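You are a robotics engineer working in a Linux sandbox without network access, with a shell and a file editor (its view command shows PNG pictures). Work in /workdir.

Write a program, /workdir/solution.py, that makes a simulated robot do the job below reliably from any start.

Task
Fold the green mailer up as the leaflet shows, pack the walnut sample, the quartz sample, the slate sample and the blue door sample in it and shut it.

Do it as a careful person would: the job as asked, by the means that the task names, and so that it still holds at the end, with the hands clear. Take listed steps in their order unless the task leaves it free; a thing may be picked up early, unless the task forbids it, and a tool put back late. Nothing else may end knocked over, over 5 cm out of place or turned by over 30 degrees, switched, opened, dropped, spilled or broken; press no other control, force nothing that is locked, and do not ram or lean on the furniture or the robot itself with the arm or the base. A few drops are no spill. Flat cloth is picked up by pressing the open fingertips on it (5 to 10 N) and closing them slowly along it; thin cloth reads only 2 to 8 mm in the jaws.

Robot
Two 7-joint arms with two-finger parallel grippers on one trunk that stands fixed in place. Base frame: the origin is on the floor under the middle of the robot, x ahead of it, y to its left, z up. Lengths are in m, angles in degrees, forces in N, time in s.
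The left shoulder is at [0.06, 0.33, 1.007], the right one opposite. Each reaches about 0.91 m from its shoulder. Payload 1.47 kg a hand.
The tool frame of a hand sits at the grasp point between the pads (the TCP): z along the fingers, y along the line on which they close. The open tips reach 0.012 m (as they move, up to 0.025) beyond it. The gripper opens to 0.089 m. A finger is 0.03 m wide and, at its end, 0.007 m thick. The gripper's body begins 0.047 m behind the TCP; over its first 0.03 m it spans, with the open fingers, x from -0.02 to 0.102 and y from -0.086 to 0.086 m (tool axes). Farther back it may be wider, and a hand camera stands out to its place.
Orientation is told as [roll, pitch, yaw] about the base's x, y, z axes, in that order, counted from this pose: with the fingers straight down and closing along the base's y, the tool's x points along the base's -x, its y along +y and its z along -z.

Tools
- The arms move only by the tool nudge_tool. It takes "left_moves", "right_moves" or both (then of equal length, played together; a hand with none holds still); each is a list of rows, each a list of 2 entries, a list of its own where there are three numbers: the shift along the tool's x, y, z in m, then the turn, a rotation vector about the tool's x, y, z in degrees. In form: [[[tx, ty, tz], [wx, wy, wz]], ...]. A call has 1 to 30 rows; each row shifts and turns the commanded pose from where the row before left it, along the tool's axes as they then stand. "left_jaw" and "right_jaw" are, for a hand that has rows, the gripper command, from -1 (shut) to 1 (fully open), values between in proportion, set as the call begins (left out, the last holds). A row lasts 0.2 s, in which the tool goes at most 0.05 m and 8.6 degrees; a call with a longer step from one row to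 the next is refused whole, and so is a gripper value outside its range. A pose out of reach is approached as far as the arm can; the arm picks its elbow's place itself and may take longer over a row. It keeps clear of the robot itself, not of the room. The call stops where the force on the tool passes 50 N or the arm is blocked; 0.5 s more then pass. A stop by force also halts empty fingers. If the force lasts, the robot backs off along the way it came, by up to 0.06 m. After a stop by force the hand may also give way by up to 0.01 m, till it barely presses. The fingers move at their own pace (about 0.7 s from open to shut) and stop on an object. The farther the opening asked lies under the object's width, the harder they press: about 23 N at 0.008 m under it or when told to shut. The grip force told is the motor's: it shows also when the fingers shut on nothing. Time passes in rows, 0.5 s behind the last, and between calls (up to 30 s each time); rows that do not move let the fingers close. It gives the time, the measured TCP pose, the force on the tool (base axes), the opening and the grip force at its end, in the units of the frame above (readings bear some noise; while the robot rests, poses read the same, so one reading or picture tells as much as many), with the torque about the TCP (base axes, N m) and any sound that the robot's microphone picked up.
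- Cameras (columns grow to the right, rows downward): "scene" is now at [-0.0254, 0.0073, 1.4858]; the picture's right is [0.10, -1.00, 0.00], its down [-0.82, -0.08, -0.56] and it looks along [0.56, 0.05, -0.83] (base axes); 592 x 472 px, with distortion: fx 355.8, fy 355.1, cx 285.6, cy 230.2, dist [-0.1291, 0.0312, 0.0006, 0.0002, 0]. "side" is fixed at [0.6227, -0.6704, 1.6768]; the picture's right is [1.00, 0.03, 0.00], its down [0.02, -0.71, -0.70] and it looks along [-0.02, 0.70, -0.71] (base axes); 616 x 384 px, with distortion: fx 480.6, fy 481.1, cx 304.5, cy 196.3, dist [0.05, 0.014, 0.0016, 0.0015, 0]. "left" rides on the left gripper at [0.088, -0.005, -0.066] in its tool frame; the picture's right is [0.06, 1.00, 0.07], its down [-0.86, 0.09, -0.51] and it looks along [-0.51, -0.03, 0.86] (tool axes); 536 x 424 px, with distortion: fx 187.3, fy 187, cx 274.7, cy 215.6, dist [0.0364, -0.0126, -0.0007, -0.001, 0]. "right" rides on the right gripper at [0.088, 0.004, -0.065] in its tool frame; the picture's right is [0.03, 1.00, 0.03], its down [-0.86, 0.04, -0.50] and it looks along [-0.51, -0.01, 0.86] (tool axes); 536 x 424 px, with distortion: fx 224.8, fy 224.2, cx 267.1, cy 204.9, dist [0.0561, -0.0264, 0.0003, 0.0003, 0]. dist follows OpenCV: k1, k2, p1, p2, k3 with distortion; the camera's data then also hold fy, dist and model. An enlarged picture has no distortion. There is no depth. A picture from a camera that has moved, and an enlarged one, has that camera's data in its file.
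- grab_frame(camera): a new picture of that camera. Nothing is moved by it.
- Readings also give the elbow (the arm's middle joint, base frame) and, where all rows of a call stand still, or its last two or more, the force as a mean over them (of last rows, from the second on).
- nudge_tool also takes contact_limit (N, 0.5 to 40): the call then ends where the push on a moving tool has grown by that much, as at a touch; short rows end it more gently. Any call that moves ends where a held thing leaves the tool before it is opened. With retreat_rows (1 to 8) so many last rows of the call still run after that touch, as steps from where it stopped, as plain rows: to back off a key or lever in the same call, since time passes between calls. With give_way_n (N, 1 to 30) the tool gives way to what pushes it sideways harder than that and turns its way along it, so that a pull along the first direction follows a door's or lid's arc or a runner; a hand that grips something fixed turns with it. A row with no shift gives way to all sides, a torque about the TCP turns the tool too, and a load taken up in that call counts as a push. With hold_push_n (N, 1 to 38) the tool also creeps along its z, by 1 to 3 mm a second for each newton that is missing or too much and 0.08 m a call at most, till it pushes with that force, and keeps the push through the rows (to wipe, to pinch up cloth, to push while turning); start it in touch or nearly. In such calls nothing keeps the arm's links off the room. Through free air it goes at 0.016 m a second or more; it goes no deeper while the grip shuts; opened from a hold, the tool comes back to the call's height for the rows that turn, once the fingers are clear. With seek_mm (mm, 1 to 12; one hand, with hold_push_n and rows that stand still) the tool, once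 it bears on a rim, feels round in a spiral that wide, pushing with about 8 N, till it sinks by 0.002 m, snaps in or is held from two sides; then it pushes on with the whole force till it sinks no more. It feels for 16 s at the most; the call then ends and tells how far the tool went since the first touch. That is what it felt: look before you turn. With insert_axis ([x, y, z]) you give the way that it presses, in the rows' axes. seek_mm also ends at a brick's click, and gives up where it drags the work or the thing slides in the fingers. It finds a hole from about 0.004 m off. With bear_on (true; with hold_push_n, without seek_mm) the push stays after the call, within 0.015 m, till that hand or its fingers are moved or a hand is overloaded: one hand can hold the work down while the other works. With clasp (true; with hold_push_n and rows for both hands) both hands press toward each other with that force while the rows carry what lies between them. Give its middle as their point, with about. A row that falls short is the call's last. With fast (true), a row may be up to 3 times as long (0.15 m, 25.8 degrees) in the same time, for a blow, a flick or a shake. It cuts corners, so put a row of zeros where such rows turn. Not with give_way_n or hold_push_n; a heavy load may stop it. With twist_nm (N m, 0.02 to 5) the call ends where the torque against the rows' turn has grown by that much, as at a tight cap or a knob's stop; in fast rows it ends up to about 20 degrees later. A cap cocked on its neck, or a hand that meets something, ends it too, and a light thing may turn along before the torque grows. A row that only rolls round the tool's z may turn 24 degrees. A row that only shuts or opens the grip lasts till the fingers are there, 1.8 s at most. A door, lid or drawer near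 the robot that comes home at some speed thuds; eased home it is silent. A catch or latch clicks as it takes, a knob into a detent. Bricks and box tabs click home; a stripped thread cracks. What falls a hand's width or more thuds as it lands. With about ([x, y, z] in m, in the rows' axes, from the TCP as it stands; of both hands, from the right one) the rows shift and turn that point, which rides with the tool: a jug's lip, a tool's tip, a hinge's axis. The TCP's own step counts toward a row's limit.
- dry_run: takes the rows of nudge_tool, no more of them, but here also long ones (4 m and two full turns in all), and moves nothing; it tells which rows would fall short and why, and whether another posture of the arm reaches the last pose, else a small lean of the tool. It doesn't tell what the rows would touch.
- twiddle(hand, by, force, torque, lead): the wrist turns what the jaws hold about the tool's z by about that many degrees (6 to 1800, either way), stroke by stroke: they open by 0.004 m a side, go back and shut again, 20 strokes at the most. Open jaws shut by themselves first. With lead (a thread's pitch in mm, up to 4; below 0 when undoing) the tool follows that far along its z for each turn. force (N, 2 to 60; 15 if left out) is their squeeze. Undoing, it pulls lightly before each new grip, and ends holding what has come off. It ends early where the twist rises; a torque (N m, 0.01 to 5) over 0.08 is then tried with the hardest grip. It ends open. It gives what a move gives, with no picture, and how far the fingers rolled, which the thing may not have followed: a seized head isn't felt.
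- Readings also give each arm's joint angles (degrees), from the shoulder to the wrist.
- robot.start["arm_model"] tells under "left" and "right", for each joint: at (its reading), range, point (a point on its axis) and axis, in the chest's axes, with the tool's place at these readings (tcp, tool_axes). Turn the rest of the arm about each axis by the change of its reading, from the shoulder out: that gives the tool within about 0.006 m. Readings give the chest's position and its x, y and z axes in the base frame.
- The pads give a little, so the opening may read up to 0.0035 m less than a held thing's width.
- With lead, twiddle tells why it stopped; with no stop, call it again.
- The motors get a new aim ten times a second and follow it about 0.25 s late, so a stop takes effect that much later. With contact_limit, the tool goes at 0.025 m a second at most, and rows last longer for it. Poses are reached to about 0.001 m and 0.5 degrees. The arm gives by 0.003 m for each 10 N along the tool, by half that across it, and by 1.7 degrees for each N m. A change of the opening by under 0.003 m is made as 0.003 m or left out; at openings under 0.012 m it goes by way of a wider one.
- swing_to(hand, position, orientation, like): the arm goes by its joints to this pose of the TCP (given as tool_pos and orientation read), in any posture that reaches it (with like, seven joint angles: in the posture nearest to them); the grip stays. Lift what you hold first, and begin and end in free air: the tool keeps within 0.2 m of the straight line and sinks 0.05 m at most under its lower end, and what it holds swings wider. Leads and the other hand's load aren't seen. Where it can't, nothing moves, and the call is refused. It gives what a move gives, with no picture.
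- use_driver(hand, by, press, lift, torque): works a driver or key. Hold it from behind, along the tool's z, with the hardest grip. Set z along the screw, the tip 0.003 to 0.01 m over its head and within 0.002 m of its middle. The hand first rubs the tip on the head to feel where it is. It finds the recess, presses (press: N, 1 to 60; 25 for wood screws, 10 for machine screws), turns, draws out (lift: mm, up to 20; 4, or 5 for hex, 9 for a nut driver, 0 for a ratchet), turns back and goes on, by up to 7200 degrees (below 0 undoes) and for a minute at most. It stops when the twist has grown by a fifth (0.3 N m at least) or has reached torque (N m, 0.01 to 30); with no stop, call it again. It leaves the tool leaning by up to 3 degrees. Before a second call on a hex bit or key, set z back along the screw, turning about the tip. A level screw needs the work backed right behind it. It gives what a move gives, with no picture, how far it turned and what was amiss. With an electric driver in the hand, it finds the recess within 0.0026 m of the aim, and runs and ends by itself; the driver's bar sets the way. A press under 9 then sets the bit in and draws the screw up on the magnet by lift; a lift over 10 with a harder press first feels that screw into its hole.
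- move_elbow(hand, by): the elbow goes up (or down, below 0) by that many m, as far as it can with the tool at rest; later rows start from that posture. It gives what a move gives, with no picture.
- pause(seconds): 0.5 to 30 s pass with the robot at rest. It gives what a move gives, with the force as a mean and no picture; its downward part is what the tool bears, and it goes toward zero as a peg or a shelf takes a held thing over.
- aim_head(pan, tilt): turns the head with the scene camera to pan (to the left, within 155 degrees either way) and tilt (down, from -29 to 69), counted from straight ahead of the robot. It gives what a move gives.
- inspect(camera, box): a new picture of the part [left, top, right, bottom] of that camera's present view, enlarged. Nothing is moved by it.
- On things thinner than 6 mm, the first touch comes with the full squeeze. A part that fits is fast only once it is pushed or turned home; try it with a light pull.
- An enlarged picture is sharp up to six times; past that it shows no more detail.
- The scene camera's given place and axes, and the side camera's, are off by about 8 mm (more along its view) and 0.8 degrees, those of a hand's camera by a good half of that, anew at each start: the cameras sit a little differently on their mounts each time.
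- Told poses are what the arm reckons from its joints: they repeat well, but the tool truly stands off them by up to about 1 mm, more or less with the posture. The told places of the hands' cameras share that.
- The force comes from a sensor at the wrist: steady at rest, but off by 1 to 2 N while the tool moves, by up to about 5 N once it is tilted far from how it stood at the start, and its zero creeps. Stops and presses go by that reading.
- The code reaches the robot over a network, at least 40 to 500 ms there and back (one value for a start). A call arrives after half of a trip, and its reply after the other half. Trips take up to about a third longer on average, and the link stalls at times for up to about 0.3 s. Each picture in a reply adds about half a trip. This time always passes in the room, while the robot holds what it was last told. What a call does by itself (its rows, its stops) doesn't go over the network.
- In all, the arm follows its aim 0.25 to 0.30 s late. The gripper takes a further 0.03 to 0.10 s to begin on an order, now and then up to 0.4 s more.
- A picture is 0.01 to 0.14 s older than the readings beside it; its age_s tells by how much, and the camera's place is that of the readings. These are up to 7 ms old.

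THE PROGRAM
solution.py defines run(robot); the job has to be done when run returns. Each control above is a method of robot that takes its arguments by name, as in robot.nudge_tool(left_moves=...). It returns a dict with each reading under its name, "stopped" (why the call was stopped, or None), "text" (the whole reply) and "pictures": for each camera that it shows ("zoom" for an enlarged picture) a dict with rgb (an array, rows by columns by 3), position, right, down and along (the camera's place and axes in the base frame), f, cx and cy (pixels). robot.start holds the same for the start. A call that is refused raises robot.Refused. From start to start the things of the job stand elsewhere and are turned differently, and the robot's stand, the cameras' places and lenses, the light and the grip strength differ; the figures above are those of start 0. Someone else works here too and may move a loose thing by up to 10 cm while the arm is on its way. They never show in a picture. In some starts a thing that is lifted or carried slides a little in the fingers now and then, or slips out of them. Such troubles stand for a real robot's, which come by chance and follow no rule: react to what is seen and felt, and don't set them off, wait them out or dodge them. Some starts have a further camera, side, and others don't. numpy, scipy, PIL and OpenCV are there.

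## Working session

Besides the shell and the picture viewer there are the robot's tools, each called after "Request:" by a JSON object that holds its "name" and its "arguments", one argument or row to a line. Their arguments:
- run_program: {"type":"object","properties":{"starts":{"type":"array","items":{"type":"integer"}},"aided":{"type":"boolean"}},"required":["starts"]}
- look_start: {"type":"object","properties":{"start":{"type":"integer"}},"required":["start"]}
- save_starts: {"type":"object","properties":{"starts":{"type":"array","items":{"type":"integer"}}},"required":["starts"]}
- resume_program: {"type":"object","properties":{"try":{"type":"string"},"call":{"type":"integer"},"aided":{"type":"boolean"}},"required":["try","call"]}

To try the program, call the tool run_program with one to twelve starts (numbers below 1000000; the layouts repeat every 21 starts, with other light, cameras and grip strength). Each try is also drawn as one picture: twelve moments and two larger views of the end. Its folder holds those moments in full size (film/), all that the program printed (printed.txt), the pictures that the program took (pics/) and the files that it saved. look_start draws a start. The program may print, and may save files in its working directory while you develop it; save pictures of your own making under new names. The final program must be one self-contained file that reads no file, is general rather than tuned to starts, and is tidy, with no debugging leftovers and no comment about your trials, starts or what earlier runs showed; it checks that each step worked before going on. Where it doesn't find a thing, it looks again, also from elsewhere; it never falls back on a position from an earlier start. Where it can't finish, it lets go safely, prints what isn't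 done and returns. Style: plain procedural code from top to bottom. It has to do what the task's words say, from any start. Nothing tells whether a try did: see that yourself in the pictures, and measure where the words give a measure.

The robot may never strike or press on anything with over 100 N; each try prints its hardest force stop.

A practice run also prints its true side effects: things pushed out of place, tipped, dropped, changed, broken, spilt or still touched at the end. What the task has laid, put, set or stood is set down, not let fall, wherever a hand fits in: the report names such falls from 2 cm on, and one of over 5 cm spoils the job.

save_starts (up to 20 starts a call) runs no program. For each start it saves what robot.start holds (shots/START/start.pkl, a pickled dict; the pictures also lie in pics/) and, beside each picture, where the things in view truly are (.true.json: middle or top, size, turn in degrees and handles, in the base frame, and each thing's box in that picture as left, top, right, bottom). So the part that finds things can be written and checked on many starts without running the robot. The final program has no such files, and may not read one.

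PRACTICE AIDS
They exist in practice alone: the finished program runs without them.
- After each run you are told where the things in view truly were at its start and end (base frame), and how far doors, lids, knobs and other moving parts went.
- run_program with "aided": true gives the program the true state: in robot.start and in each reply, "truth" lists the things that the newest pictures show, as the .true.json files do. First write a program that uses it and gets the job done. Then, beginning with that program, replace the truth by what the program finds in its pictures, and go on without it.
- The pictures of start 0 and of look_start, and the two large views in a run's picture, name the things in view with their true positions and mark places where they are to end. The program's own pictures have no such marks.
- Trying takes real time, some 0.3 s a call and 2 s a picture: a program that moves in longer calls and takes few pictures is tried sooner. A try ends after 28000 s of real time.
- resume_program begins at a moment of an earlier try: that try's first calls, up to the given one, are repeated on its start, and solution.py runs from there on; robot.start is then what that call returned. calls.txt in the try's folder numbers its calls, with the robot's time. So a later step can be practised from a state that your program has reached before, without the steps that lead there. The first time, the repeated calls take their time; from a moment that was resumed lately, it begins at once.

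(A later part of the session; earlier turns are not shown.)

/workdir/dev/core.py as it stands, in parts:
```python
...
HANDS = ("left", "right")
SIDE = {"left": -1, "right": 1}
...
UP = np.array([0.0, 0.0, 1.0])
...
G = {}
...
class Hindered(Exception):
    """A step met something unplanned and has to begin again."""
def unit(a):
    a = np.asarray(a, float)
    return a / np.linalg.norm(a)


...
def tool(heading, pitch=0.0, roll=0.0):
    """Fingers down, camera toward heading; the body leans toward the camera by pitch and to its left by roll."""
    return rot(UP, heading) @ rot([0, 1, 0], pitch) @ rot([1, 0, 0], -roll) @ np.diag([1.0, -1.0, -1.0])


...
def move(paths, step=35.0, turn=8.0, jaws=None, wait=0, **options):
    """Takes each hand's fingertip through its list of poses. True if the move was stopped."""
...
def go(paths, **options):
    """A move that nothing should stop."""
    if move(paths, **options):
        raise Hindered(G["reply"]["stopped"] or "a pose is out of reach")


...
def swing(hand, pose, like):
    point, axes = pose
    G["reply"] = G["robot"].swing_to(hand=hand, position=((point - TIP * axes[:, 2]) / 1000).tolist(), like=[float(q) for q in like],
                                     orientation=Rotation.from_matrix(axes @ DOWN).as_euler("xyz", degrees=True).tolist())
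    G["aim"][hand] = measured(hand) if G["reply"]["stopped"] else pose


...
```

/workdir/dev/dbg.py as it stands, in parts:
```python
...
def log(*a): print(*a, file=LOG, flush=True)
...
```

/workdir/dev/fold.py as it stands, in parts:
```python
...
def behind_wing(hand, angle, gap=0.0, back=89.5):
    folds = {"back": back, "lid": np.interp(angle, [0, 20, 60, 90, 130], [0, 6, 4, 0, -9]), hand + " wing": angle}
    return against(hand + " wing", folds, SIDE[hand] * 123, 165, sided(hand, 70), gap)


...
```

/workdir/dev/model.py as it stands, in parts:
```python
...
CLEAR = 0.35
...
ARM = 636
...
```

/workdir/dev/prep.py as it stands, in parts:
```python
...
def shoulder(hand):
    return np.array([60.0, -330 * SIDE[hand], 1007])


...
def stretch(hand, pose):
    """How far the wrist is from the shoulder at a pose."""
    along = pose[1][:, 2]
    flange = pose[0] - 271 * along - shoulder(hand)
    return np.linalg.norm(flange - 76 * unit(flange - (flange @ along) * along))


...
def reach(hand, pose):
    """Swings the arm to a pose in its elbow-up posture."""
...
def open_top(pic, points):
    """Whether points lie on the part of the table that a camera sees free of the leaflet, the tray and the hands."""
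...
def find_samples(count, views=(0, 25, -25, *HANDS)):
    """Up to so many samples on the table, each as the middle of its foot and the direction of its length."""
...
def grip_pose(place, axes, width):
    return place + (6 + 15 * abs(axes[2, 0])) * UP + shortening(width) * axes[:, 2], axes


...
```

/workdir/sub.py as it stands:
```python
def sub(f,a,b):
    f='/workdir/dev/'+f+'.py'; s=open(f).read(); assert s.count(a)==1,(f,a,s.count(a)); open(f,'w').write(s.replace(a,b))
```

View /workdir/runs/058_start4/film.png

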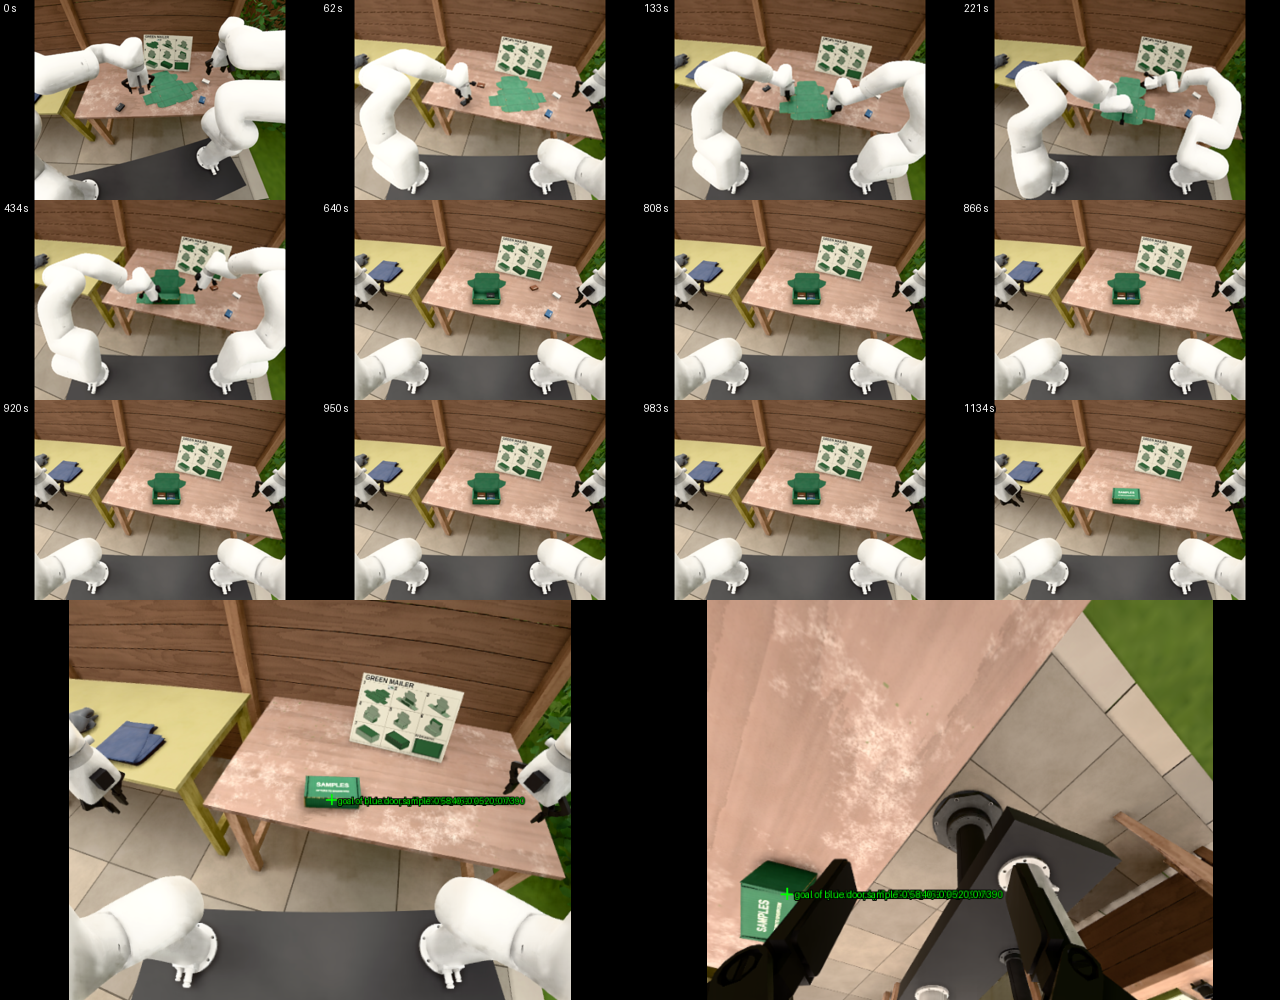

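```bash
cd /workdir && grep -h "sample scene" runs/058_start4/log.txt | grep 857 | head -2; python3 - <<'E'
import glob,re,numpy as np
real=[];fake=[]
for f in glob.glob('/workdir/runs/0[45]*/log.txt'):
    for l in open(f):
        w=l.split()
        if len(w)>8 and w[1]=='sample':
            e=np.hypot(*map(float,w[7].split(',')))
            (real if e<35 else fake).append((float(w[3]),w[2],w[6],f.split('/')[-2],w[0],w[4]))
print(len(real),sorted(real)[:10]); print(len(fake),sorted(fake)[::-1][:14])
E
ls runs/058_start4/*sample.pkl | tail -8 | tr '\n' ' '; for s in 4 5 8 9 14 15; do grep -h " lid [lr] " runs/058_start$s/log.txt | sed -n '7,9p' | cut -d' ' -f7- | tr '\n' ';'; echo; done
```

```text
#355 sample scene 0.40 857,-163 72.0 s -255,73 17
#368 sample scene 0.40 857,-163 72.0 s -255,73 17
888 [(0.29, 'scene', 's', '045_start10', '#578', '604,-287'), (0.35, 'scene', 's', '045_start10', '#482', '627,-426'), (0.38, 'scene', 's', '045_start10', '#348', '643,-421'), (0.38, 'scene', 's', '045_start10', '#463', '600,-322'), (0.4, 'scene', 's', '045_start10', '#517', '607,-400'), (0.42, 'scene', 's', '045_start10', '#499', '530,-489'), (0.43, 'scene', 's', '045_start10', '#373', '599,-324'), (0.45, 'scene', 's', '045_start10', '#632', '615,-275'), (0.47, 'scene', 's', '045_start10', '#405', '645,-420'), (0.51, 'left', 'w', '058_start12', '#293', '672,346')]
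237 [(0.41, 'scene', 's', '058_start4', '#381', '857,-163'), (0.4, 'scene', 's', '058_start4', '#408', '857,-163'), (0.4, 'scene', 's', '058_start4', '#394', '857,-163'), (0.4, 'scene', 's', '058_start4', '#368', '857,-163'), (0.4, 'scene', 's', '058_start4', '#355', '857,-163'), (0.33, 'scene', 'q', '058_start5', '#340', '440,-624'), (0.31, 'scene', 'b', '058_start5', '#338', '610,-619'), (0.3, 'scene', 'w', '058_start5', '#334', '846,-1'), (0.3, 'scene', 'w', '058_start15', '#375', '852,92'), (0.29, 'scene', 'w', '058_start15', '#379', '844,85'), (0.29, 'scene', 'b', '055_start13', '#410', '658,168'), (0.27, 'scene', 'w', '058_start16', '#373', '224,-709'), (0.27, 'scene', 'w', '055_start13', '#402', '921,-453'), (0.27, 'scene', 'b', '058_start15', '#374', '642,-500')]
runs/058_start4/0417_sample.pkl runs/058_start4/0418_sample.pkl runs/058_start4/0421_sample.pkl runs/058_start4/0422_sample.pkl runs/058_start4/0423_sample.pkl runs/058_start4/0426_sample.pkl runs/058_start4/0427_sample.pkl runs/058_start4/0428_sample.pkl F 0.5,0.4,5.8 w47.2 Lwg=86 lid=30 Rwg=83 T=112 |-1.5,-0.0,0.4,0.2;F 0.9,2.5,7.7 w47.2 Lwg=86 lid=33 Rwg=85 T=116 |-1.5,-0.3,0.4,0.2;F 1.6,-1.8,5.9 w46.4 Lwg=88 lid=44 Rwg=88 T=117 |-1.1,-1.0,0.4,0.2;
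F -0.7,0.2,6.4 w46.4 Lwg=85 lid=31 Rwg=84 T=111 |-0.3,0.2,0.4,0.1;F -1.0,1.5,9.0 w46.4 Lwg=86 lid=34 Rwg=85 T=116 |-0.6,-0.8,0.4,0.4;F 0.9,-1.7,7.8 w46.8 Lwg=87 lid=40 Rwg=87 T=119 |0.2,-2.7,0.4,-0.1;
F -0.2,0.6,6.7 w47.2 Lwg=85 lid=31 Rwg=84 T=109 |0.0,0.8,0.6,0.3;F -0.3,4.4,8.1 w47.2 Lwg=86 lid=34 Rwg=85 T=114 |0.0,0.5,0.6,0.3;F -0.4,-0.0,4.7 w46.7 Lwg=88 lid=46 Rwg=88 T=113 |0.0,0.5,0.6,0.3;
F -0.2,0.5,6.6 w46.8 Lwg=86 lid=30 Rwg=83 T=111 |0.1,-0.5,1.2,0.3;F -1.2,3.5,7.9 w46.8 Lwg=86 lid=34 Rwg=85 T=116 |0.1,-0.5,1.2,0.3;F -0.8,-2.3,6.6 w46.4 Lwg=88 lid=43 Rwg=88 T=118 |0.2,-2.8,1.2,-0.8;
F 1.4,0.3,7.6 w46.8 Lwg=86 lid=33 Rwg=85 T=109 |0.3,0.0,0.1,-0.3;F 1.2,3.4,9.9 w47.3 Lwg=86 lid=34 Rwg=86 T=114 |-0.1,0.0,0.1,-0.3;F 2.0,0.2,3.8 w46.8 Lwg=88 lid=47 Rwg=88 T=113 |-0.1,0.0,0.1,-0.3;
F -0.4,-0.7,6.4 w46.2 Lwg=87 lid=32 Rwg=85 T=111 |-0.4,0.4,0.6,0.2;F 0.1,3.0,8.5 w46.9 Lwg=87 lid=34 Rwg=85 T=115 |-0.4,0.4,0.6,0.2;F 0.3,-1.0,3.8 w46.9 Lwg=88 lid=47 Rwg=88 T=114 |-0.4,0.4,0.6,0.2;
```

```bash
cd /workdir && python3 - <<'E'
import glob,re,numpy as np
for f in sorted(glob.glob('/workdir/runs/0[45]*/log.txt')):
    last={}
    for l in open(f):
        w=l.split()
        if len(w)>8 and w[1]=='sample':
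            p=np.array([*map(float,w[4].split(','))]); e=np.array([*map(float,w[7].split(','))]); t=p+e
            if w[6] in last and np.linalg.norm(t-last[w[6]][0])>6 and last[w[6]][1]=='scene': print(f.split('/')[-2],w[0],w[2],w[6],last[w[6]][0],t)
            last[w[6]]=(t,w[2])
E
grep -l "thud" runs/0[45]*/log.txt | tr '\n' ' '; grep -h "held thing" runs/05[0-8]*/log.txt | awk '{print $1}' | tr '\n' ' '
```

```text
[444 [472 [439 [443 [423 [437 [33 [458 [488 [401 [455 [426 
```

```bash
cd /workdir && for f in runs/05[158]*/log.txt; do grep " locate " $f | head -2 | awk '{printf "%s %s  ", $4, $NF}'; echo; done | head -24; python3 - <<'E'
from sub import sub
sub('prep','''    try:
        swing(hand, pose, like)
    except G["robot"].Refused:
        point, axes = G["aim"][hand]
        move({hand: [(np.array([*point[:2], 1000]), axes), (shoulder(hand) + [380, -100 * SIDE[hand], 0], axes)]})
        swing(hand, pose, like)
''','''    for _ in range(2):
        try:
            return swing(hand, pose, like)
        except G["robot"].Refused:
            point, axes = G["aim"][hand]
            move({hand: [(np.array([*point[:2], 1000]), axes), (shoulder(hand) + [380, -100 * SIDE[hand], 0], axes)]})
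    raise Hindered("the arm finds no way")
''')
sub('prep','''def grips(sample, hands''','''def hovering(hand, pose):
    """A pose within reach from which the hand's camera sees the place of a grip."""
    point, axes = pose
    point = point - 80 * axes[:, 2] + 40 * UP
    return point + unit((shoulder(hand) - point) * [1, 1, 0]) * 1.2 * max(0, stretch(hand, (point, axes)) - ARM + 10), axes


def grips(sample, hands''')
sub('prep','''    point, axes = grip_pose(place, tool(heading, pitch), width)
    hover = point - 80 * axes[:, 2] + 40 * UP, axes
    reach(hand, hover)
''','''    hover = hovering(hand, grip_pose(place, tool(heading, pitch), width))
    try:
        reach(hand, hover)
    except Hindered:
        return None
''')
sub('prep','''    if score < CLEAR or abs(wrist_turn''','''    if score < CLEAR:
        G["mirages"].append(sample[0])
    if score < CLEAR or abs(wrist_turn''')
sub('prep','''def find_samples(count, views=(0, 25, -25, *HANDS)):''','''def find_samples(count, views=(0, 25, -25, *HANDS), least=CLEAR):''')
sub('prep','''                if score > CLEAR and all(np.linalg.norm(place - other) > 38 for other, _ in samples) and open_top(pic, place[None])[0]:
''','''                clear = score > (SURE if any(np.linalg.norm(place - other) < 30 for other in G["mirages"]) else least)
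                if clear and all(np.linalg.norm(place - other) > 38 for other, _ in samples) and open_top(pic, place[None])[0]:
''')
sub('model','CLEAR = 0.35','CLEAR, SURE = 0.35, 0.5')
sub('fold','find_samples(1, (0, 25, -25))','find_samples(1, (0, 25, -25), SURE)')
sub('core','click=False,','click=False, mirages=[],')
sub('fold','''    go({hand: [behind_wing(hand, a) for a in range(0, 151, 15)]}, step=10, wait=15)''','''    go({hand: [behind_wing(hand, a) for a in range(0, 151, 15)] + [behind_wing(hand, 150, 0, 86)]}, step=10, wait=35)''')
sub('fold','''far[1] - near[1])), -10))''','''far[1] - near[1])), -10, -0.4 * lid))''')
E
./rs
```

```text
503,161,751 |4.4,6.3,-6.3,-0.3  510,157,744 |0.9,0.3,0.9,-0.1  
633,298,738 |5.3,-17.3,5.6,-0.0  645,285,743 |-0.4,-0.1,0.1,0.3  
563,231,754 |-4.2,-11.7,-19.3,0.1  575,229,735 |-0.3,0.2,-0.4,0.0  
477,146,745 |-12.0,-14.7,-0.9,0.5  495,154,745 |0.9,0.6,-0.5,0.0  
601,-104,756 |-2.9,0.2,-11.7,0.6  600,-101,744 |0.4,0.5,0.1,0.4  
598,195,777 |-3.4,-4.6,-32.0,0.3  598,200,745 |0.1,0.4,0.4,-0.1  
503,161,751 |4.4,6.3,-6.3,-0.3  510,158,744 |1.0,0.5,0.8,-0.1  
633,298,738 |5.3,-17.3,5.6,-0.0  646,284,743 |-0.0,-0.1,0.4,0.2  
512,101,749 |-1.1,1.7,-1.9,1.0  515,102,747 |0.8,0.3,0.2,0.6  
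563,231,754 |-4.2,-11.7,-19.3,0.1  575,229,735 |-0.2,0.0,-0.4,0.0  
601,-104,756 |-2.9,0.2,-11.7,0.6  600,-101,744 |0.6,0.4,0.1,0.4  
527,-15,758 |-7.4,18.1,-12.1,-0.6  547,-14,745 |-1.3,0.5,0.3,-0.4  
607,42,744 |3.9,-1.6,-8.6,0.1  602,39,736 |-1.9,0.6,-0.0,-0.2  
555,36,739 |-1.6,-1.8,3.4,0.1  558,35,742 |-0.3,0.2,0.1,-0.0  
534,179,731 |8.2,5.5,2.3,-0.1  539,168,733 |-2.7,0.3,0.6,-0.0  
547,-37,756 |9.9,-1.3,-21.7,-0.7  553,-45,734 |1.0,0.4,0.4,-0.3  
580,-292,753 |1.0,-5.4,-16.5,0.4  575,-293,736 |0.0,0.1,0.4,0.2  
598,195,777 |-3.4,-4.6,-32.0,0.3  598,201,745 |-0.1,0.1,0.4,-0.1  
610,143,741 |-3.0,-12.1,1.8,-0.2  621,134,743 |0.2,0.9,-0.0,-0.0  
588,-157,730 |0.2,8.4,1.0,0.0  580,-156,730 |-0.2,0.2,0.6,0.3  
631,173,743 |-2.0,2.5,-10.8,0.2  633,170,731 |-0.3,-0.1,1.2,0.3  
```

Request:
{"name": "run_program", "arguments": {
  "starts": [17,18,19,20,21,22,23,27,33],
  "aided": true
}}

```text
start 17: the program ran to its end; ended at 1063 s after 453 calls; force stops 0; side effects: none; picture: runs/059_start17/film.png
truly, at the start (base frame, m): green mailer middle [0.604, 0.049, 0.736], turned 84.0 degrees; walnut sample middle [0.578, 0.403, 0.742], turned -56.0 degrees; green mailer inside top [0.6, 0.05, 0.737], turned 84.0 degrees; quartz sample middle [0.544, -0.271, 0.742], turned -67.0 degrees; slate sample middle [0.493, 0.362, 0.742], turned 98.0 degrees; blue door sample middle [0.745, -0.175, 0.742], turned 25.0 degrees; green mailer left inner wall middle [0.584, -0.141, 0.736], turned to -0.0 degrees (shut 90.0, open 0.0); green mailer left back ear middle [0.513, -0.06, 0.736], turned to 0.0 degrees (shut 90.0, open 0.0); green mailer left wall top middle [0.588, -0.11, 0.736], turned to -0.0 degrees (shut 90.0, open 0.0); green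 mailer left lid wing middle [0.434, -0.042, 0.736], turned to 0.0 degrees (shut 90.0, open 0.0); green mailer left outer wall middle [0.591, -0.078, 0.736], turned to -0.0 degrees (shut 90.0, open 0.0); green mailer right lid wing middle [0.456, 0.173, 0.736], turned to 0.0 degrees (shut 90.0, open 0.0); green mailer right back ear middle [0.537, 0.174, 0.736], turned to 0.0 degrees (shut 90.0, open 0.0); green mailer left front ear middle [0.67, -0.076, 0.736], turned to -0.0 degrees (shut 90.0, open 0.0); green mailer back wall middle [0.523, 0.057, 0.736], turned to -0.0 degrees (shut 90.0, open 0.0); green mailer lid middle [0.445, 0.065, 0.736], turned to -0.0 degrees (shut 90.0, open 0.0)
truly, at the end (base frame, m): green mailer middle [0.534, 0.001, 0.736], turned -92.0 degrees; walnut sample middle [0.514, -0.037, 0.745], turned -91.0 degrees; green mailer inside top [0.538, 0.001, 0.737], turned -92.0 degrees; quartz sample middle [0.557, -0.036, 0.745], turned 88.0 degrees; slate sample middle [0.517, 0.035, 0.745], turned -92.0 degrees; blue door sample middle [0.559, 0.034, 0.745], turned 88.0 degrees
truly, parts that move: green mailer left inner wall turns from 90 (shut) to 0 (open) degrees: -0 at the start, -0 to 109 on the way, 85.2 at the end; green mailer left back ear turns from 90 (shut) to 0 (open) degrees: 0 at the start, -24.1 to 144.2 on the way, 89.4 at the end; green mailer left wall top turns from 90 (shut) to 0 (open) degrees: -0 at the start, -0 to 99.5 on the way, 94.1 at the end; green mailer left lid wing turns from 90 (shut) to 0 (open) degrees: 0 at the start, 0 to 156.9 on the way, 92.9 at the end; green mailer left outer wall turns from 90 (shut) to 0 (open) degrees: -0 at the start, -0 to 90.5 on the way, 89.5 at the end; green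 mailer right lid wing turns from 90 (shut) to 0 (open) degrees: 0 at the start, 0 to 149.9 on the way, 88.9 at the end; green mailer right back ear turns from 90 (shut) to 0 (open) degrees: 0 at the start, -24.1 to 143.3 on the way, 89.5 at the end; green mailer left front ear turns from 90 (shut) to 0 (open) degrees: -0 at the start, -27.9 to 145.1 on the way, 89.4 at the end

start 18: the program ran to its end; ended at 724 s after 326 calls; force stops 0; side effects: none; picture: runs/059_start18/film.png
truly, at the start (base frame, m): green mailer middle [0.494, 0.154, 0.746], turned 154.0 degrees; walnut sample middle [0.803, -0.185, 0.753], turned -122.0 degrees; green mailer inside top [0.492, 0.15, 0.748], turned 154.0 degrees; quartz sample middle [0.549, -0.275, 0.753], turned -91.0 degrees; slate sample middle [0.398, 0.38, 0.753], turned -65.0 degrees; blue door sample middle [0.59, 0.38, 0.753], turned 71.0 degrees; green mailer right front ear middle [0.422, 0.276, 0.746], turned to -0.0 degrees (shut 90.0, open 0.0); green mailer right outer wall middle [0.379, 0.209, 0.746], turned to -0.0 degrees (shut 90.0, open 0.0); green mailer right wall top middle [0.35, 0.223, 0.746], turned to -0.0 degrees (shut 90.0, open 0.0); green mailer front wall middle [0.528, 0.226, 0.746], turned to 0.0 degrees (shut 90.0, open 0.0); green mailer right inner wall middle [0.321, 0.236, 0.746], turned to -0.0 degrees (shut 90.0, open 0.0); green mailer tuck flap middle [0.393, -0.058, 0.746], turned to -0.0 degrees (shut 90.0, open 0.0); green mailer left lid wing middle [0.523, -0.037, 0.746], turned to 0.0 degrees (shut 90.0, open 0.0); green mailer right back ear middle [0.354, 0.133, 0.746], turned to 0.0 degrees (shut 90.0, open 0.0); green mailer lid middle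 [0.425, 0.01, 0.746], turned to -0.0 degrees (shut 90.0, open 0.0); green mailer back wall middle [0.459, 0.081, 0.746], turned to -0.0 degrees (shut 90.0, open 0.0)
truly, at the end (base frame, m): green mailer middle [0.524, -0.001, 0.746], turned -91.0 degrees; walnut sample middle [0.73, -0.259, 0.753], turned -123.0 degrees; green mailer inside top [0.528, -0.001, 0.748], turned -91.0 degrees; quartz sample middle [0.621, -0.311, 0.753], turned -87.0 degrees; slate sample middle [0.398, 0.38, 0.753], turned -65.0 degrees; blue door sample middle [0.624, 0.365, 0.753], turned 72.0 degrees; green mailer left inner wall middle [0.527, 0.19, 0.746], turned to -0.0 degrees (shut 90.0, open 0.0); green mailer right inner wall middle [0.522, -0.192, 0.746], turned to -0.1 degrees (shut 90.0, open 0.0); green mailer left wall top middle [0.526, 0.159, 0.746], turned to 0.0 degrees (shut 90.0, open 0.0); green mailer left lid wing middle [0.595, 0.106, 0.853], turned to 0.8 degrees (shut 90.0, open 0.0); green mailer right lid wing middle [0.592, -0.11, 0.853], turned to 1.4 degrees (shut 90.0, open 0.0); green mailer right wall top middle [0.522, -0.161, 0.746], turned to 0.1 degrees (shut 90.0, open 0.0); green mailer right front ear middle [0.484, -0.113, 0.775], turned to 40.1 degrees (shut 90.0, open 0.0); green mailer left outer wall middle [0.526, 0.127, 0.746], turned to 0.0 degrees (shut 90.0, open 0.0); green mailer left front ear middle [0.494, 0.098, 0.775], turned to 79.6 degrees (shut 90.0, open 0.0); green mailer right outer wall middle [0.523, -0.128, 0.746], turned to 0.1 degrees (shut 90.0, open 0.0)
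truly, parts that move: green mailer right front ear turns from 90 (shut) to 0 (open) degrees: -0 at the start, -32.3 to 145.9 on the way, 40.1 at the end; green mailer right outer wall turns from 90 (shut) to 0 (open) degrees: -0 at the start, -0 to 0.3 on the way, 0.1 at the end; green mailer right wall top turns from 90 (shut) to 0 (open) degrees: -0 at the start, -0 to 0.3 on the way, 0.1 at the end; green mailer front wall turns from 90 (shut) to 0 (open) degrees: 0 at the start, -2.3 to 148 on the way, 85.6 at the end; green mailer right inner wall turns from 90 (shut) to 0 (open) degrees: -0 at the start, -0.1 to -0 on the way, -0.1 at the end; green mailer tuck flap turns from 90 (shut) to 0 (open) degrees: -0 at the start, -0 to 2.4 on the way, 1.2 at the end; green mailer left lid wing turns from 90 (shut) to 0 (open) degrees: 0 at the start, 0 to 0.9 on the way, 0.8 at the end; green mailer right back ear turns from 90 (shut) to 0 (open) degrees: 0 at the start, -23.8 to 144.1 on the way, 79.8 at the end

start 19: the program ran to its end; ended at 1001 s after 453 calls; force stops 0; side effects: none; picture: runs/059_start19/film.png
truly, at the start (base frame, m): green mailer middle [0.544, 0.133, 0.734], turned -41.0 degrees; walnut sample middle [0.639, -0.129, 0.74], turned -127.0 degrees; green mailer inside top [0.547, 0.136, 0.735], turned -41.0 degrees; quartz sample middle [0.507, 0.412, 0.74], turned -92.0 degrees; slate sample middle [0.733, -0.107, 0.74], turned 105.0 degrees; blue door sample middle [0.387, 0.386, 0.74], turned 135.0 degrees; green mailer left lid wing middle [0.569, 0.324, 0.734], turned to 0.0 degrees (shut 90.0, open 0.0); green mailer left back ear middle [0.509, 0.27, 0.734], turned to 0.0 degrees (shut 90.0,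 open 0.0); green mailer left inner wall middle [0.401, 0.259, 0.734], turned to -0.0 degrees (shut 90.0, open 0.0); green mailer right front ear middle [0.58, -0.004, 0.734], turned to -0.0 degrees (shut 90.0, open 0.0); green mailer left wall top middle [0.424, 0.238, 0.734], turned to -0.0 degrees (shut 90.0, open 0.0); green mailer front wall middle [0.491, 0.073, 0.734], turned to 0.0 degrees (shut 90.0, open 0.0); green mailer left outer wall middle [0.449, 0.217, 0.734], turned to -0.0 degrees (shut 90.0, open 0.0); green mailer tuck flap middle [0.7, 0.309, 0.734], turned to -0.0 degrees (shut 90.0, open 0.0); green mailer lid middle [0.65, 0.252, 0.734], turned to -0.0 degrees (shut 90.0, open 0.0); green mailer back wall middle [0.598, 0.193, 0.734], turned to -0.0 degrees (shut 90.0, open 0.0)
truly, at the end (base frame, m): green mailer middle [0.526, 0.035, 0.734], turned -89.0 degrees; walnut sample middle [0.55, 0.001, 0.743], turned 91.0 degrees; green mailer inside top [0.53, 0.035, 0.735], turned -89.0 degrees; quartz sample middle [0.503, 0.07, 0.743], turned 92.0 degrees; blue door sample middle [0.55, 0.071, 0.743], turned -89.0 degrees
truly, parts that move: green mailer left lid wing turns from 90 (shut) to 0 (open) degrees: 0 at the start, 0 to 156.1 on the way, 92.2 at the end; green mailer left back ear turns from 90 (shut) to 0 (open) degrees: 0 at the start, -23.8 to 143.9 on the way, 89.5 at the end; green mailer left inner wall turns from 90 (shut) to 0 (open) degrees: -0 at the start, -0 to 108.1 on the way, 85.2 at the end; green mailer right front ear turns from 90 (shut) to 0 (open) degrees: -0 at the start, -27.9 to 147.1 on the way, 89.4 at the end; green mailer left wall top turns from 90 (shut) to 0 (open) degrees: -0 at the start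, -0 to 99.1 on the way, 94.1 at the end; green mailer front wall turns from 90 (shut) to 0 (open) degrees: 0 at the start, -2.5 to 147 on the way, 89.3 at the end; green mailer left outer wall turns from 90 (shut) to 0 (open) degrees: -0 at the start, -0 to 90.5 on the way, 89.5 at the end; green mailer tuck flap turns from 90 (shut) to 0 (open) degrees: -0 at the start, -0.6 to 118 on the way, 88 at the end

start 20: the program ran to its end; ended at 1031 s after 440 calls; force stops 0; side effects: none; picture: runs/059_start20/film.png
truly, at the start (base frame, m): green mailer middle [0.689, -0.317, 0.742], turned 61.0 degrees; walnut sample middle [0.409, -0.373, 0.749], turned -82.0 degrees; green mailer inside top [0.685, -0.315, 0.744], turned 61.0 degrees; quartz sample middle [0.651, -0.002, 0.749], turned -163.0 degrees; slate sample middle [0.552, -0.581, 0.749], turned 47.0 degrees; blue door sample middle [0.512, 0.059, 0.749], turned -53.0 degrees; green mailer right lid wing middle [0.601, -0.145, 0.742], turned to 0.0 degrees (shut 90.0, open 0.0); green mailer tuck flap middle [0.483, -0.203, 0.742], turned to -0.0 degrees (shut 90.0, open 0.0); green mailer left lid wing middle [0.497, -0.334, 0.742], turned to 0.0 degrees (shut 90.0, open 0.0); green mailer left inner wall middle [0.596, -0.484, 0.742], turned to -0.0 degrees (shut 90.0, open 0.0); green mailer left back ear middle [0.563, -0.381, 0.742], turned to 0.0 degrees (shut 90.0, open 0.0); green mailer lid middle [0.549, -0.24, 0.742], turned to -0.0 degrees (shut 90.0, open 0.0); green mailer left wall top middle [0.611, -0.457, 0.742], turned to -0.0 degrees (shut 90.0, open 0.0); green mailer left outer wall middle [0.627, -0.428, 0.742], turned to -0.0 degrees (shut 90.0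, open 0.0); green mailer right back ear middle [0.676, -0.176, 0.742], turned to 0.0 degrees (shut 90.0, open 0.0); green mailer back wall middle [0.618, -0.278, 0.742], turned to -0.0 degrees (shut 90.0, open 0.0)
truly, at the end (base frame, m): green mailer middle [0.581, -0.051, 0.742], turned -91.0 degrees; walnut sample middle [0.609, -0.017, 0.752], turned 89.0 degrees; green mailer inside top [0.585, -0.051, 0.744], turned -91.0 degrees; quartz sample middle [0.56, -0.089, 0.752], turned 89.0 degrees; slate sample middle [0.563, -0.017, 0.752], turned -92.0 degrees; blue door sample middle [0.604, -0.088, 0.752], turned 89.0 degrees
truly, parts that move: green mailer right lid wing turns from 90 (shut) to 0 (open) degrees: 0 at the start, 0 to 149.2 on the way, 88.9 at the end; green mailer tuck flap turns from 90 (shut) to 0 (open) degrees: -0 at the start, -1.8 to 117 on the way, 88 at the end; green mailer left lid wing turns from 90 (shut) to 0 (open) degrees: 0 at the start, 0 to 158.3 on the way, 93.5 at the end; green mailer left inner wall turns from 90 (shut) to 0 (open) degrees: -0 at the start, -0 to 109.2 on the way, 85.2 at the end; green mailer left back ear turns from 90 (shut) to 0 (open) degrees: 0 at the start, -21.7 to 143.4 on the way, 89.4 at the end; green mailer lid turns from 90 (shut) to 0 (open) degrees: -0 at the start, -7.1 to 91.5 on the way, 91.5 at the end; green mailer left wall top turns from 90 (shut) to 0 (open) degrees: -0 at the start, -0 to 99.6 on the way, 94 at the end; green mailer left outer wall turns from 90 (shut) to 0 (open) degrees: -0 at the start, -0 to 90.5 on the way, 89.5 at the end

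start 21: the program ran to its end; ended at 1092 s after 446 calls; force stops 0; side effects: none; picture: runs/059_start21/film.png
truly, at the start (base frame, m): green mailer middle [0.51, 0.157, 0.737], turned -84.0 degrees; walnut sample middle [0.625, 0.413, 0.744], turned -129.0 degrees; green mailer inside top [0.514, 0.157, 0.739], turned -84.0 degrees; quartz sample middle [0.732, -0.159, 0.744], turned -62.0 degrees; slate sample middle [0.794, -0.055, 0.744], turned 124.0 degrees; blue door sample middle [0.599, 0.499, 0.744], turned 50.0 degrees; green mailer left inner wall middle [0.491, 0.347, 0.737], turned to 0.0 degrees (shut 90.0, open 0.0); green mailer left wall top middle [0.494, 0.316, 0.737], turned to -0.0 degrees (shut 90.0, open 0.0); green mailer left outer wall middle [0.498, 0.283, 0.737], turned to -0.0 degrees (shut 90.0, open 0.0); green mailer left front ear middle [0.42, 0.266, 0.737], turned to -0.0 degrees (shut 90.0, open 0.0); green mailer left back ear middle [0.577, 0.281, 0.737], turned to 0.0 degrees (shut 90.0, open 0.0); green mailer left lid wing middle [0.658, 0.28, 0.737], turned to 0.0 degrees (shut 90.0, open 0.0); green mailer front wall middle [0.43, 0.149, 0.737], turned to -0.0 degrees (shut 90.0, open 0.0); green mailer back wall middle [0.59, 0.165, 0.737], turned to -0.0 degrees (shut 90.0, open 0.0); green mailer lid middle [0.669, 0.172, 0.737], turned to -0.0 degrees (shut 90.0, open 0.0); green mailer tuck flap middle [0.744, 0.18, 0.737], turned to -0.0 degrees (shut 90.0, open 0.0)
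truly, at the end (base frame, m): green mailer middle [0.595, 0.028, 0.737], turned -93.0 degrees; walnut sample middle [0.624, 0.062, 0.747], turned 87.0 degrees; green mailer inside top [0.599, 0.028, 0.739], turned -93.0 degrees; quartz sample middle [0.62, -0.01, 0.747], turned 88.0 degrees; slate sample middle [0.574, -0.007, 0.747], turned -93.0 degrees; blue door sample middle [0.577, 0.064, 0.747], turned -93.0 degrees
truly, parts that move: green mailer left inner wall turns from 90 (shut) to 0 (open) degrees: 0 at the start, 0 to 108.8 on the way, 85.2 at the end; green mailer left wall top turns from 90 (shut) to 0 (open) degrees: -0 at the start, -0 to 99 on the way, 94 at the end; green mailer left outer wall turns from 90 (shut) to 0 (open) degrees: -0 at the start, -0 to 90.5 on the way, 89.5 at the end; green mailer left front ear turns from 90 (shut) to 0 (open) degrees: -0 at the start, -27.2 to 148.3 on the way, 89.4 at the end; green mailer left back ear turns from 90 (shut) to 0 (open) degrees: 0 at the start, -21.2 to 141.7 on the way, 89.5 at the end; green mailer left lid wing turns from 90 (shut) to 0 (open) degrees: 0 at the start, 0 to 154.7 on the way, 90.9 at the end; green mailer front wall turns from 90 (shut) to 0 (open) degrees: -0 at the start, -2.6 to 146.2 on the way, 89.4 at the end; green mailer back wall turns from 90 (shut) to 0 (open) degrees: -0 at the start, -0.1 to 145.7 on the way, 91 at the end

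start 22: the program ran to its end; ended at 1017 s after 442 calls; force stops 0; side effects: none; picture: runs/059_start22/film.png
truly, at the start (base frame, m): green mailer middle [0.645, 0.284, 0.746], turned 23.0 degrees; walnut sample middle [0.662, -0.016, 0.752], turned -150.0 degrees; green mailer inside top [0.644, 0.288, 0.747], turned 23.0 degrees; quartz sample middle [0.433, 0.505, 0.752], turned 84.0 degrees; slate sample middle [0.682, 0.618, 0.752], turned 174.0 degrees; blue door sample middle [0.773, -0.107, 0.752], turned 28.0 degrees; green mailer left lid wing middle [0.483, 0.389, 0.746], turned to 0.0 degrees (shut 90.0, open 0.0); green mailer tuck flap middle [0.553, 0.5, 0.746], turned to -0.0 degrees (shut 90.0, open 0.0); green mailer lid middle [0.583, 0.431, 0.746], turned to -0.0 degrees (shut 90.0, open 0.0); green mailer left back ear middle [0.506, 0.311, 0.746], turned to 0.0 degrees (shut 90.0, open 0.0); green mailer back wall middle [0.614, 0.358, 0.746], turned to -0.0 degrees (shut 90.0, open 0.0); green mailer left outer wall middle [0.528, 0.234, 0.746], turned to -0.0 degrees (shut 90.0, open 0.0); green mailer left wall top middle [0.498, 0.221, 0.746], turned to -0.0 degrees (shut 90.0, open 0.0); green mailer right lid wing middle [0.682, 0.474, 0.746], turned to 0.0 degrees (shut 90.0, open 0.0); green mailer left front ear middle [0.569, 0.165, 0.746], turned to -0.0 degrees (shut 90.0, open 0.0); green mailer left inner wall middle [0.469, 0.209, 0.746], turned to -0.0 degrees (shut 90.0, open 0.0)
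truly, at the end (base frame, m): green mailer middle [0.577, 0.045, 0.746], turned -90.0 degrees; walnut sample middle [0.604, 0.078, 0.755], turned 90.0 degrees; green mailer inside top [0.581, 0.045, 0.747], turned -90.0 degrees; quartz sample middle [0.557, 0.008, 0.755], turned -90.0 degrees; slate sample middle [0.556, 0.079, 0.755], turned -91.0 degrees; blue door sample middle [0.604, 0.008, 0.755], turned 90.0 degrees
truly, parts that move: green mailer left lid wing turns from 90 (shut) to 0 (open) degrees: 0 at the start, 0 to 157.5 on the way, 92.7 at the end; green mailer tuck flap turns from 90 (shut) to 0 (open) degrees: -0 at the start, -2.4 to 117.3 on the way, 88.1 at the end; green mailer lid turns from 90 (shut) to 0 (open) degrees: -0 at the start, -6.4 to 91.5 on the way, 91.5 at the end; green mailer left back ear turns from 90 (shut) to 0 (open) degrees: 0 at the start, -22.8 to 144.1 on the way, 89.5 at the end; green mailer back wall turns from 90 (shut) to 0 (open) degrees: -0 at the start, -0 to 146.3 on the way, 91.2 at the end; green mailer left outer wall turns from 90 (shut) to 0 (open) degrees: -0 at the start, -0 to 90.5 on the way, 89.5 at the end; green mailer left wall top turns from 90 (shut) to 0 (open) degrees: -0 at the start, -0 to 99.4 on the way, 94 at the end; green mailer right lid wing turns from 90 (shut) to 0 (open) degrees: 0 at the start, 0 to 150.7 on the way, 88.9 at the end

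start 23: the program ran to its end; ended at 954 s after 428 calls; force stops 0; side effects: none; picture: runs/059_start23/film.png
truly, at the start (base frame, m): green mailer middle [0.56, -0.015, 0.746], turned -8.0 degrees; walnut sample middle [0.838, -0.192, 0.753], turned 51.0 degrees; green mailer inside top [0.56, -0.011, 0.748], turned -8.0 degrees; quartz sample middle [0.595, 0.378, 0.753], turned 135.0 degrees; slate sample middle [0.56, -0.297, 0.753], turned 52.0 degrees; blue door sample middle [0.524, 0.455, 0.753], turned 29.0 degrees; green mailer left front ear middle [0.432, -0.077, 0.746], turned to -0.0 degrees (shut 90.0, open 0.0); green mailer left lid wing middle [0.475, 0.158, 0.746], turned to 0.0 degrees (shut 90.0, open 0.0); green mailer front wall middle [0.548, -0.094, 0.746], turned to 0.0 degrees (shut 90.0, open 0.0); green mailer left outer wall middle [0.433, 0.003, 0.746], turned to -0.0 degrees (shut 90.0, open 0.0); green mailer left wall top middle [0.401, 0.008, 0.746], turned to -0.0 degrees (shut 90.0, open 0.0); green mailer left back ear middle [0.455, 0.08, 0.746], turned to 0.0 degrees (shut 90.0, open 0.0); green mailer left inner wall middle [0.37, 0.012, 0.746], turned to -0.0 degrees (shut 90.0, open 0.0); green mailer lid middle [0.582, 0.143, 0.746], turned to -0.0 degrees (shut 90.0, open 0.0); green mailer tuck flap middle [0.593, 0.217, 0.746], turned to -0.0 degrees (shut 90.0, open 0.0); green mailer right front ear middle [0.665, -0.11, 0.746], turned to -0.0 degrees (shut 90.0, open 0.0)
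truly, at the end (base frame, m): green mailer middle [0.526, 0.016, 0.746], turned -91.0 degrees; walnut sample middle [0.507, -0.021, 0.756], turned -91.0 degrees; green mailer inside top [0.53, 0.016, 0.748], turned -91.0 degrees; quartz sample middle [0.553, 0.051, 0.756], turned -90.0 degrees; slate sample middle [0.553, -0.021, 0.756], turned -90.0 degrees; blue door sample middle [0.505, 0.051, 0.756], turned -91.0 degrees
truly, parts that move: green mailer left front ear turns from 90 (shut) to 0 (open) degrees: -0 at the start, -30.8 to 144.8 on the way, 89.4 at the end; green mailer left lid wing turns from 90 (shut) to 0 (open) degrees: 0 at the start, 0 to 155 on the way, 91.2 at the end; green mailer front wall turns from 90 (shut) to 0 (open) degrees: 0 at the start, -2.5 to 147.7 on the way, 89.3 at the end; green mailer left outer wall turns from 90 (shut) to 0 (open) degrees: -0 at the start, -0 to 90.5 on the way, 89.5 at the end; green mailer left wall top turns from 90 (shut) to 0 (open) degrees: -0 at the start, -0 to 98.3 on the way, 94 at the end; green mailer left back ear turns from 90 (shut) to 0 (open) degrees: 0 at the start, -24.2 to 143.5 on the way, 89.5 at the end; green mailer left inner wall turns from 90 (shut) to 0 (open) degrees: -0 at the start, -0 to 109 on the way, 85.2 at the end; green mailer lid turns from 90 (shut) to 0 (open) degrees: -0 at the start, -6.5 to 91.5 on the way, 91.5 at the end

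start 27: the program ran to its end; ended at 975 s after 437 calls; force stops 0; side effects: none; picture: runs/059_start27/film.png
truly, at the start (base frame, m): green mailer middle [0.619, 0.135, 0.744], turned 63.0 degrees; walnut sample middle [0.56, -0.145, 0.751], turned -46.0 degrees; green mailer inside top [0.616, 0.137, 0.746], turned 63.0 degrees; quartz sample middle [0.676, 0.413, 0.751], turned -103.0 degrees; slate sample middle [0.717, -0.145, 0.751], turned 170.0 degrees; blue door sample middle [0.531, 0.485, 0.751], turned 95.0 degrees; green mailer right lid wing middle [0.526, 0.304, 0.744], turned to 0.0 degrees (shut 90.0, open 0.0); green mailer tuck flap middle [0.41, 0.241, 0.744], turned to -0.0 degrees (shut 90.0, open 0.0); green mailer lid middle [0.477, 0.207, 0.744], turned to -0.0 degrees (shut 90.0, open 0.0); green mailer right back ear middle [0.602, 0.275, 0.744], turned to 0.0 degrees (shut 90.0, open 0.0); green mailer back wall middle [0.547, 0.171, 0.744], turned to -0.0 degrees (shut 90.0, open 0.0); green mailer right outer wall middle [0.677, 0.248, 0.744], turned to -0.0 degrees (shut 90.0, open 0.0); green mailer right wall top middle [0.692, 0.277, 0.744], turned to -0.0 degrees (shut 90.0, open 0.0); green mailer left inner wall middle [0.532, -0.036, 0.744], turned to -0.0 degrees (shut 90.0, open 0.0); green mailer right inner wall middle [0.706, 0.305, 0.744], turned to -0.0 degrees (shut 90.0, open 0.0); green mailer left wall top middle [0.547, -0.008, 0.744], turned to -0.0 degrees (shut 90.0, open 0.0)
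truly, at the end (base frame, m): green mailer middle [0.574, 0.025, 0.744], turned -92.0 degrees; walnut sample middle [0.597, 0.059, 0.754], turned 88.0 degrees; green mailer inside top [0.578, 0.025, 0.746], turned -92.0 degrees; quartz sample middle [0.553, -0.009, 0.754], turned 87.0 degrees; slate sample middle [0.596, -0.012, 0.754], turned -92.0 degrees; blue door sample middle [0.555, 0.061, 0.754], turned -92.0 degrees
truly, parts that move: green mailer right lid wing turns from 90 (shut) to 0 (open) degrees: 0 at the start, 0 to 148.3 on the way, 88.9 at the end; green mailer tuck flap turns from 90 (shut) to 0 (open) degrees: -0 at the start, -1.8 to 116.8 on the way, 88 at the end; green mailer lid turns from 90 (shut) to 0 (open) degrees: -0 at the start, -6.7 to 91.5 on the way, 91.5 at the end; green mailer right back ear turns from 90 (shut) to 0 (open) degrees: 0 at the start, -23.1 to 140 on the way, 89.4 at the end; green mailer back wall turns from 90 (shut) to 0 (open) degrees: -0 at the start, -0.1 to 146.4 on the way, 90.8 at the end; green mailer right outer wall turns from 90 (shut) to 0 (open) degrees: -0 at the start, -0 to 91.2 on the way, 89.5 at the end; green mailer right wall top turns from 90 (shut) to 0 (open) degrees: -0 at the start, -0 to 94.1 on the way, 94 at the end; green mailer left inner wall turns from 90 (shut) to 0 (open) degrees: -0 at the start, -0 to 108.8 on the way, 85.2 at the end

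start 33: the program ran to its end; ended at 956 s after 438 calls; force stops 0; side effects: none; picture: runs/059_start33/film.png
truly, at the start (base frame, m): green mailer middle [0.603, 0.04, 0.734], turned -129.0 degrees; walnut sample middle [0.579, 0.403, 0.74], turned 38.0 degrees; green mailer inside top [0.606, 0.037, 0.735], turned -129.0 degrees; quartz sample middle [0.786, 0.252, 0.74], turned -148.0 degrees; slate sample middle [0.651, -0.249, 0.74], turned -125.0 degrees; blue door sample middle [0.594, -0.349, 0.74], turned -121.0 degrees; green mailer right lid wing middle [0.66, -0.144, 0.734], turned to 0.0 degrees (shut 90.0, open 0.0); green mailer right back ear middle [0.592, -0.101, 0.734], turned to 0.0 degrees (shut 90.0, open 0.0); green mailer right inner wall middle [0.484, -0.109, 0.734], turned to 0.0 degrees (shut 90.0, open 0.0); green mailer right wall top middle [0.503, -0.085, 0.734], turned to -0.0 degrees (shut 90.0, open 0.0); green mailer right outer wall middle [0.524, -0.06, 0.734], turned to -0.0 degrees (shut 90.0, open 0.0); green mailer lid middle [0.728, -0.06, 0.734], turned to -0.0 degrees (shut 90.0, open 0.0); green mailer tuck flap middle [0.786, -0.107, 0.734], turned to -0.0 degrees (shut 90.0, open 0.0); green mailer back wall middle [0.666, -0.011, 0.734], turned to -0.0 degrees (shut 90.0, open 0.0); green mailer right front ear middle [0.468, -0.002, 0.734], turned to -0.0 degrees (shut 90.0, open 0.0); green mailer front wall middle [0.541, 0.09, 0.734], turned to 0.0 degrees (shut 90.0, open 0.0)
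truly, at the end (base frame, m): green mailer middle [0.583, 0.002, 0.734], turned -92.0 degrees; walnut sample middle [0.56, -0.033, 0.743], turned -92.0 degrees; green mailer inside top [0.587, 0.002, 0.735], turned -92.0 degrees; quartz sample middle [0.607, -0.035, 0.743], turned -92.0 degrees; slate sample middle [0.563, 0.039, 0.743], turned 89.0 degrees; blue door sample middle [0.61, 0.038, 0.743], turned -92.0 degrees
truly, parts that move: green mailer right lid wing turns from 90 (shut) to 0 (open) degrees: 0 at the start, 0 to 153.3 on the way, 90.6 at the end; green mailer right back ear turns from 90 (shut) to 0 (open) degrees: 0 at the start, -22.2 to 143.8 on the way, 89.5 at the end; green mailer right inner wall turns from 90 (shut) to 0 (open) degrees: 0 at the start, 0 to 109.2 on the way, 85.1 at the end; green mailer right wall top turns from 90 (shut) to 0 (open) degrees: -0 at the start, -0 to 94.2 on the way, 94.2 at the end; green mailer right outer wall turns from 90 (shut) to 0 (open) degrees: -0 at the start, -0.1 to 90.5 on the way, 89.5 at the end; green mailer lid turns from 90 (shut) to 0 (open) degrees: -0 at the start, -6.4 to 91.5 on the way, 91.5 at the end; green mailer tuck flap turns from 90 (shut) to 0 (open) degrees: -0 at the start, -1 to 117.4 on the way, 88.1 at the end; green mailer back wall turns from 90 (shut) to 0 (open) degrees: -0 at the start, -0 to 146.1 on the way, 91.2 at the end
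```

```bash
cd /workdir; ./sm 059 | grep -v "hand): the held thing left the tool$" ; for f in runs/059*/log.txt; do grep -h " lid [lr] " $f | sed -n '8,9p' | cut -d' ' -f7- | tr '\n' ';'; echo; done
```

```text
##### 059_start17
park park park park rbwall@131 ffwall@149 fbwall@164 flears@189 frears@207 lrside@225 click llside@252 click psamp@276 ftuck@384 flwing@400 frwing@412 slid@424 
   DONE 1063.1
##### 059_start18
park park park park rbwall@137 ffwall@155 fbwall@170 flears@195 frears@213 lrside@231 lrside@264 lrside@295 
   <run_path>.Unfinished: could not lock the right side
##### 059_start19
park 
 park park park rbwall@129 ffwall@147 fbwall@162 flears@187 frears@205 lrside@223 click llside@250 click psamp@274 ftuck@384 flwing@400 frwing@412 slid@424 
   DONE 1000.5
##### 059_start20
park park rbwall@106 ffwall@124 fbwall@139 flears@164 untangle frears@192 lrside@210 click llside@237 click psamp@261 ftuck@371 flwing@387 frwing@399 slid@411 
   DONE 1031.3
##### 059_start21
park park park rbwall@113 ffwall@131 fbwall@146 flears@171 frears@198 lrside@216 click llside@243 click psamp@267 ftuck@375 flwing@391 frwing@403 slid@415 
   DONE 1091.9
##### 059_start22
park park rbwall@106 ffwall@124 fbwall@139 untangle flears@165 frears@192 lrside@210 click llside@237 click psamp@261 ftuck@371 flwing@387 frwing@399 slid@411 
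   DONE 1016.6
##### 059_start23
park park rbwall@88 ffwall@106 fbwall@121 flears@146 frears@164 lrside@182 click llside@209 click psamp@233 park ftuck@359 flwing@375 frwing@387 slid@399 
   DONE 953.7
##### 059_start27
park park rbwall@106 ffwall@124 fbwall@139 flears@164 frears@191 lrside@209 click llside@236 click psamp@260 ftuck@368 flwing@384 frwing@396 slid@408 
   DONE 975.3
##### 059_start33
park park park rbwall@104 ffwall@122 fbwall@137 untangle flears@163 frears@190 lrside@208 click llside@235 click psamp@259 ftuck@369 flwing@385 frwing@397 slid@409 
   DONE 955.9
F -1.1,-0.0,5.8 w46.5 Lwg=93 lid=39 Rwg=88 T=117 |-0.7,-0.4,0.8,0.1;F -1.4,0.4,4.2 w46.5 Lwg=93 lid=47 Rwg=88 T=118 |-0.7,-0.4,0.8,0.1;

F -0.7,0.2,5.5 w46.4 Lwg=92 lid=40 Rwg=89 T=113 |1.0,0.3,0.6,-0.7;F 0.2,0.6,3.7 w46.4 Lwg=92 lid=47 Rwg=89 T=114 |1.0,0.3,0.6,-0.7;
F -0.3,-0.4,5.6 w46.7 Lwg=94 lid=38 Rwg=88 T=114 |-1.8,-0.5,0.2,-0.2;F -1.1,0.4,3.7 w46.7 Lwg=94 lid=46 Rwg=88 T=115 |-1.8,-0.5,0.2,-0.2;
F 1.5,0.1,5.1 w46.7 Lwg=91 lid=38 Rwg=91 T=113 |-0.6,-2.1,-0.5,0.2;F 2.1,-0.2,3.8 w46.4 Lwg=91 lid=46 Rwg=91 T=115 |-0.6,-2.1,-0.5,0.2;
F 0.6,-0.1,6.1 w47.3 Lwg=93 lid=39 Rwg=88 T=115 |-1.8,-0.2,-0.1,0.0;F 1.5,1.2,3.8 w47.3 Lwg=93 lid=47 Rwg=88 T=116 |-1.8,-0.2,-0.1,0.0;
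F 0.1,-0.7,6.1 w46.9 Lwg=91 lid=40 Rwg=89 T=114 |-0.6,0.0,-0.1,0.2;F 0.7,-0.6,3.7 w46.9 Lwg=91 lid=48 Rwg=89 T=115 |-0.6,0.0,-0.1,0.2;
F -0.3,-0.8,6.2 w46.4 Lwg=89 lid=39 Rwg=87 T=113 |-1.5,-0.3,-0.3,-0.0;F -1.4,-1.1,5.0 w46.9 Lwg=89 lid=46 Rwg=88 T=114 |-1.5,-0.3,-0.3,-0.0;
F 1.3,1.2,4.7 w46.7 Lwg=93 lid=37 Rwg=91 T=116 |0.4,-0.9,0.1,0.1;F 0.8,0.9,5.1 w46.7 Lwg=93 lid=45 Rwg=91 T=117 |0.4,-0.9,0.1,0.1;
```

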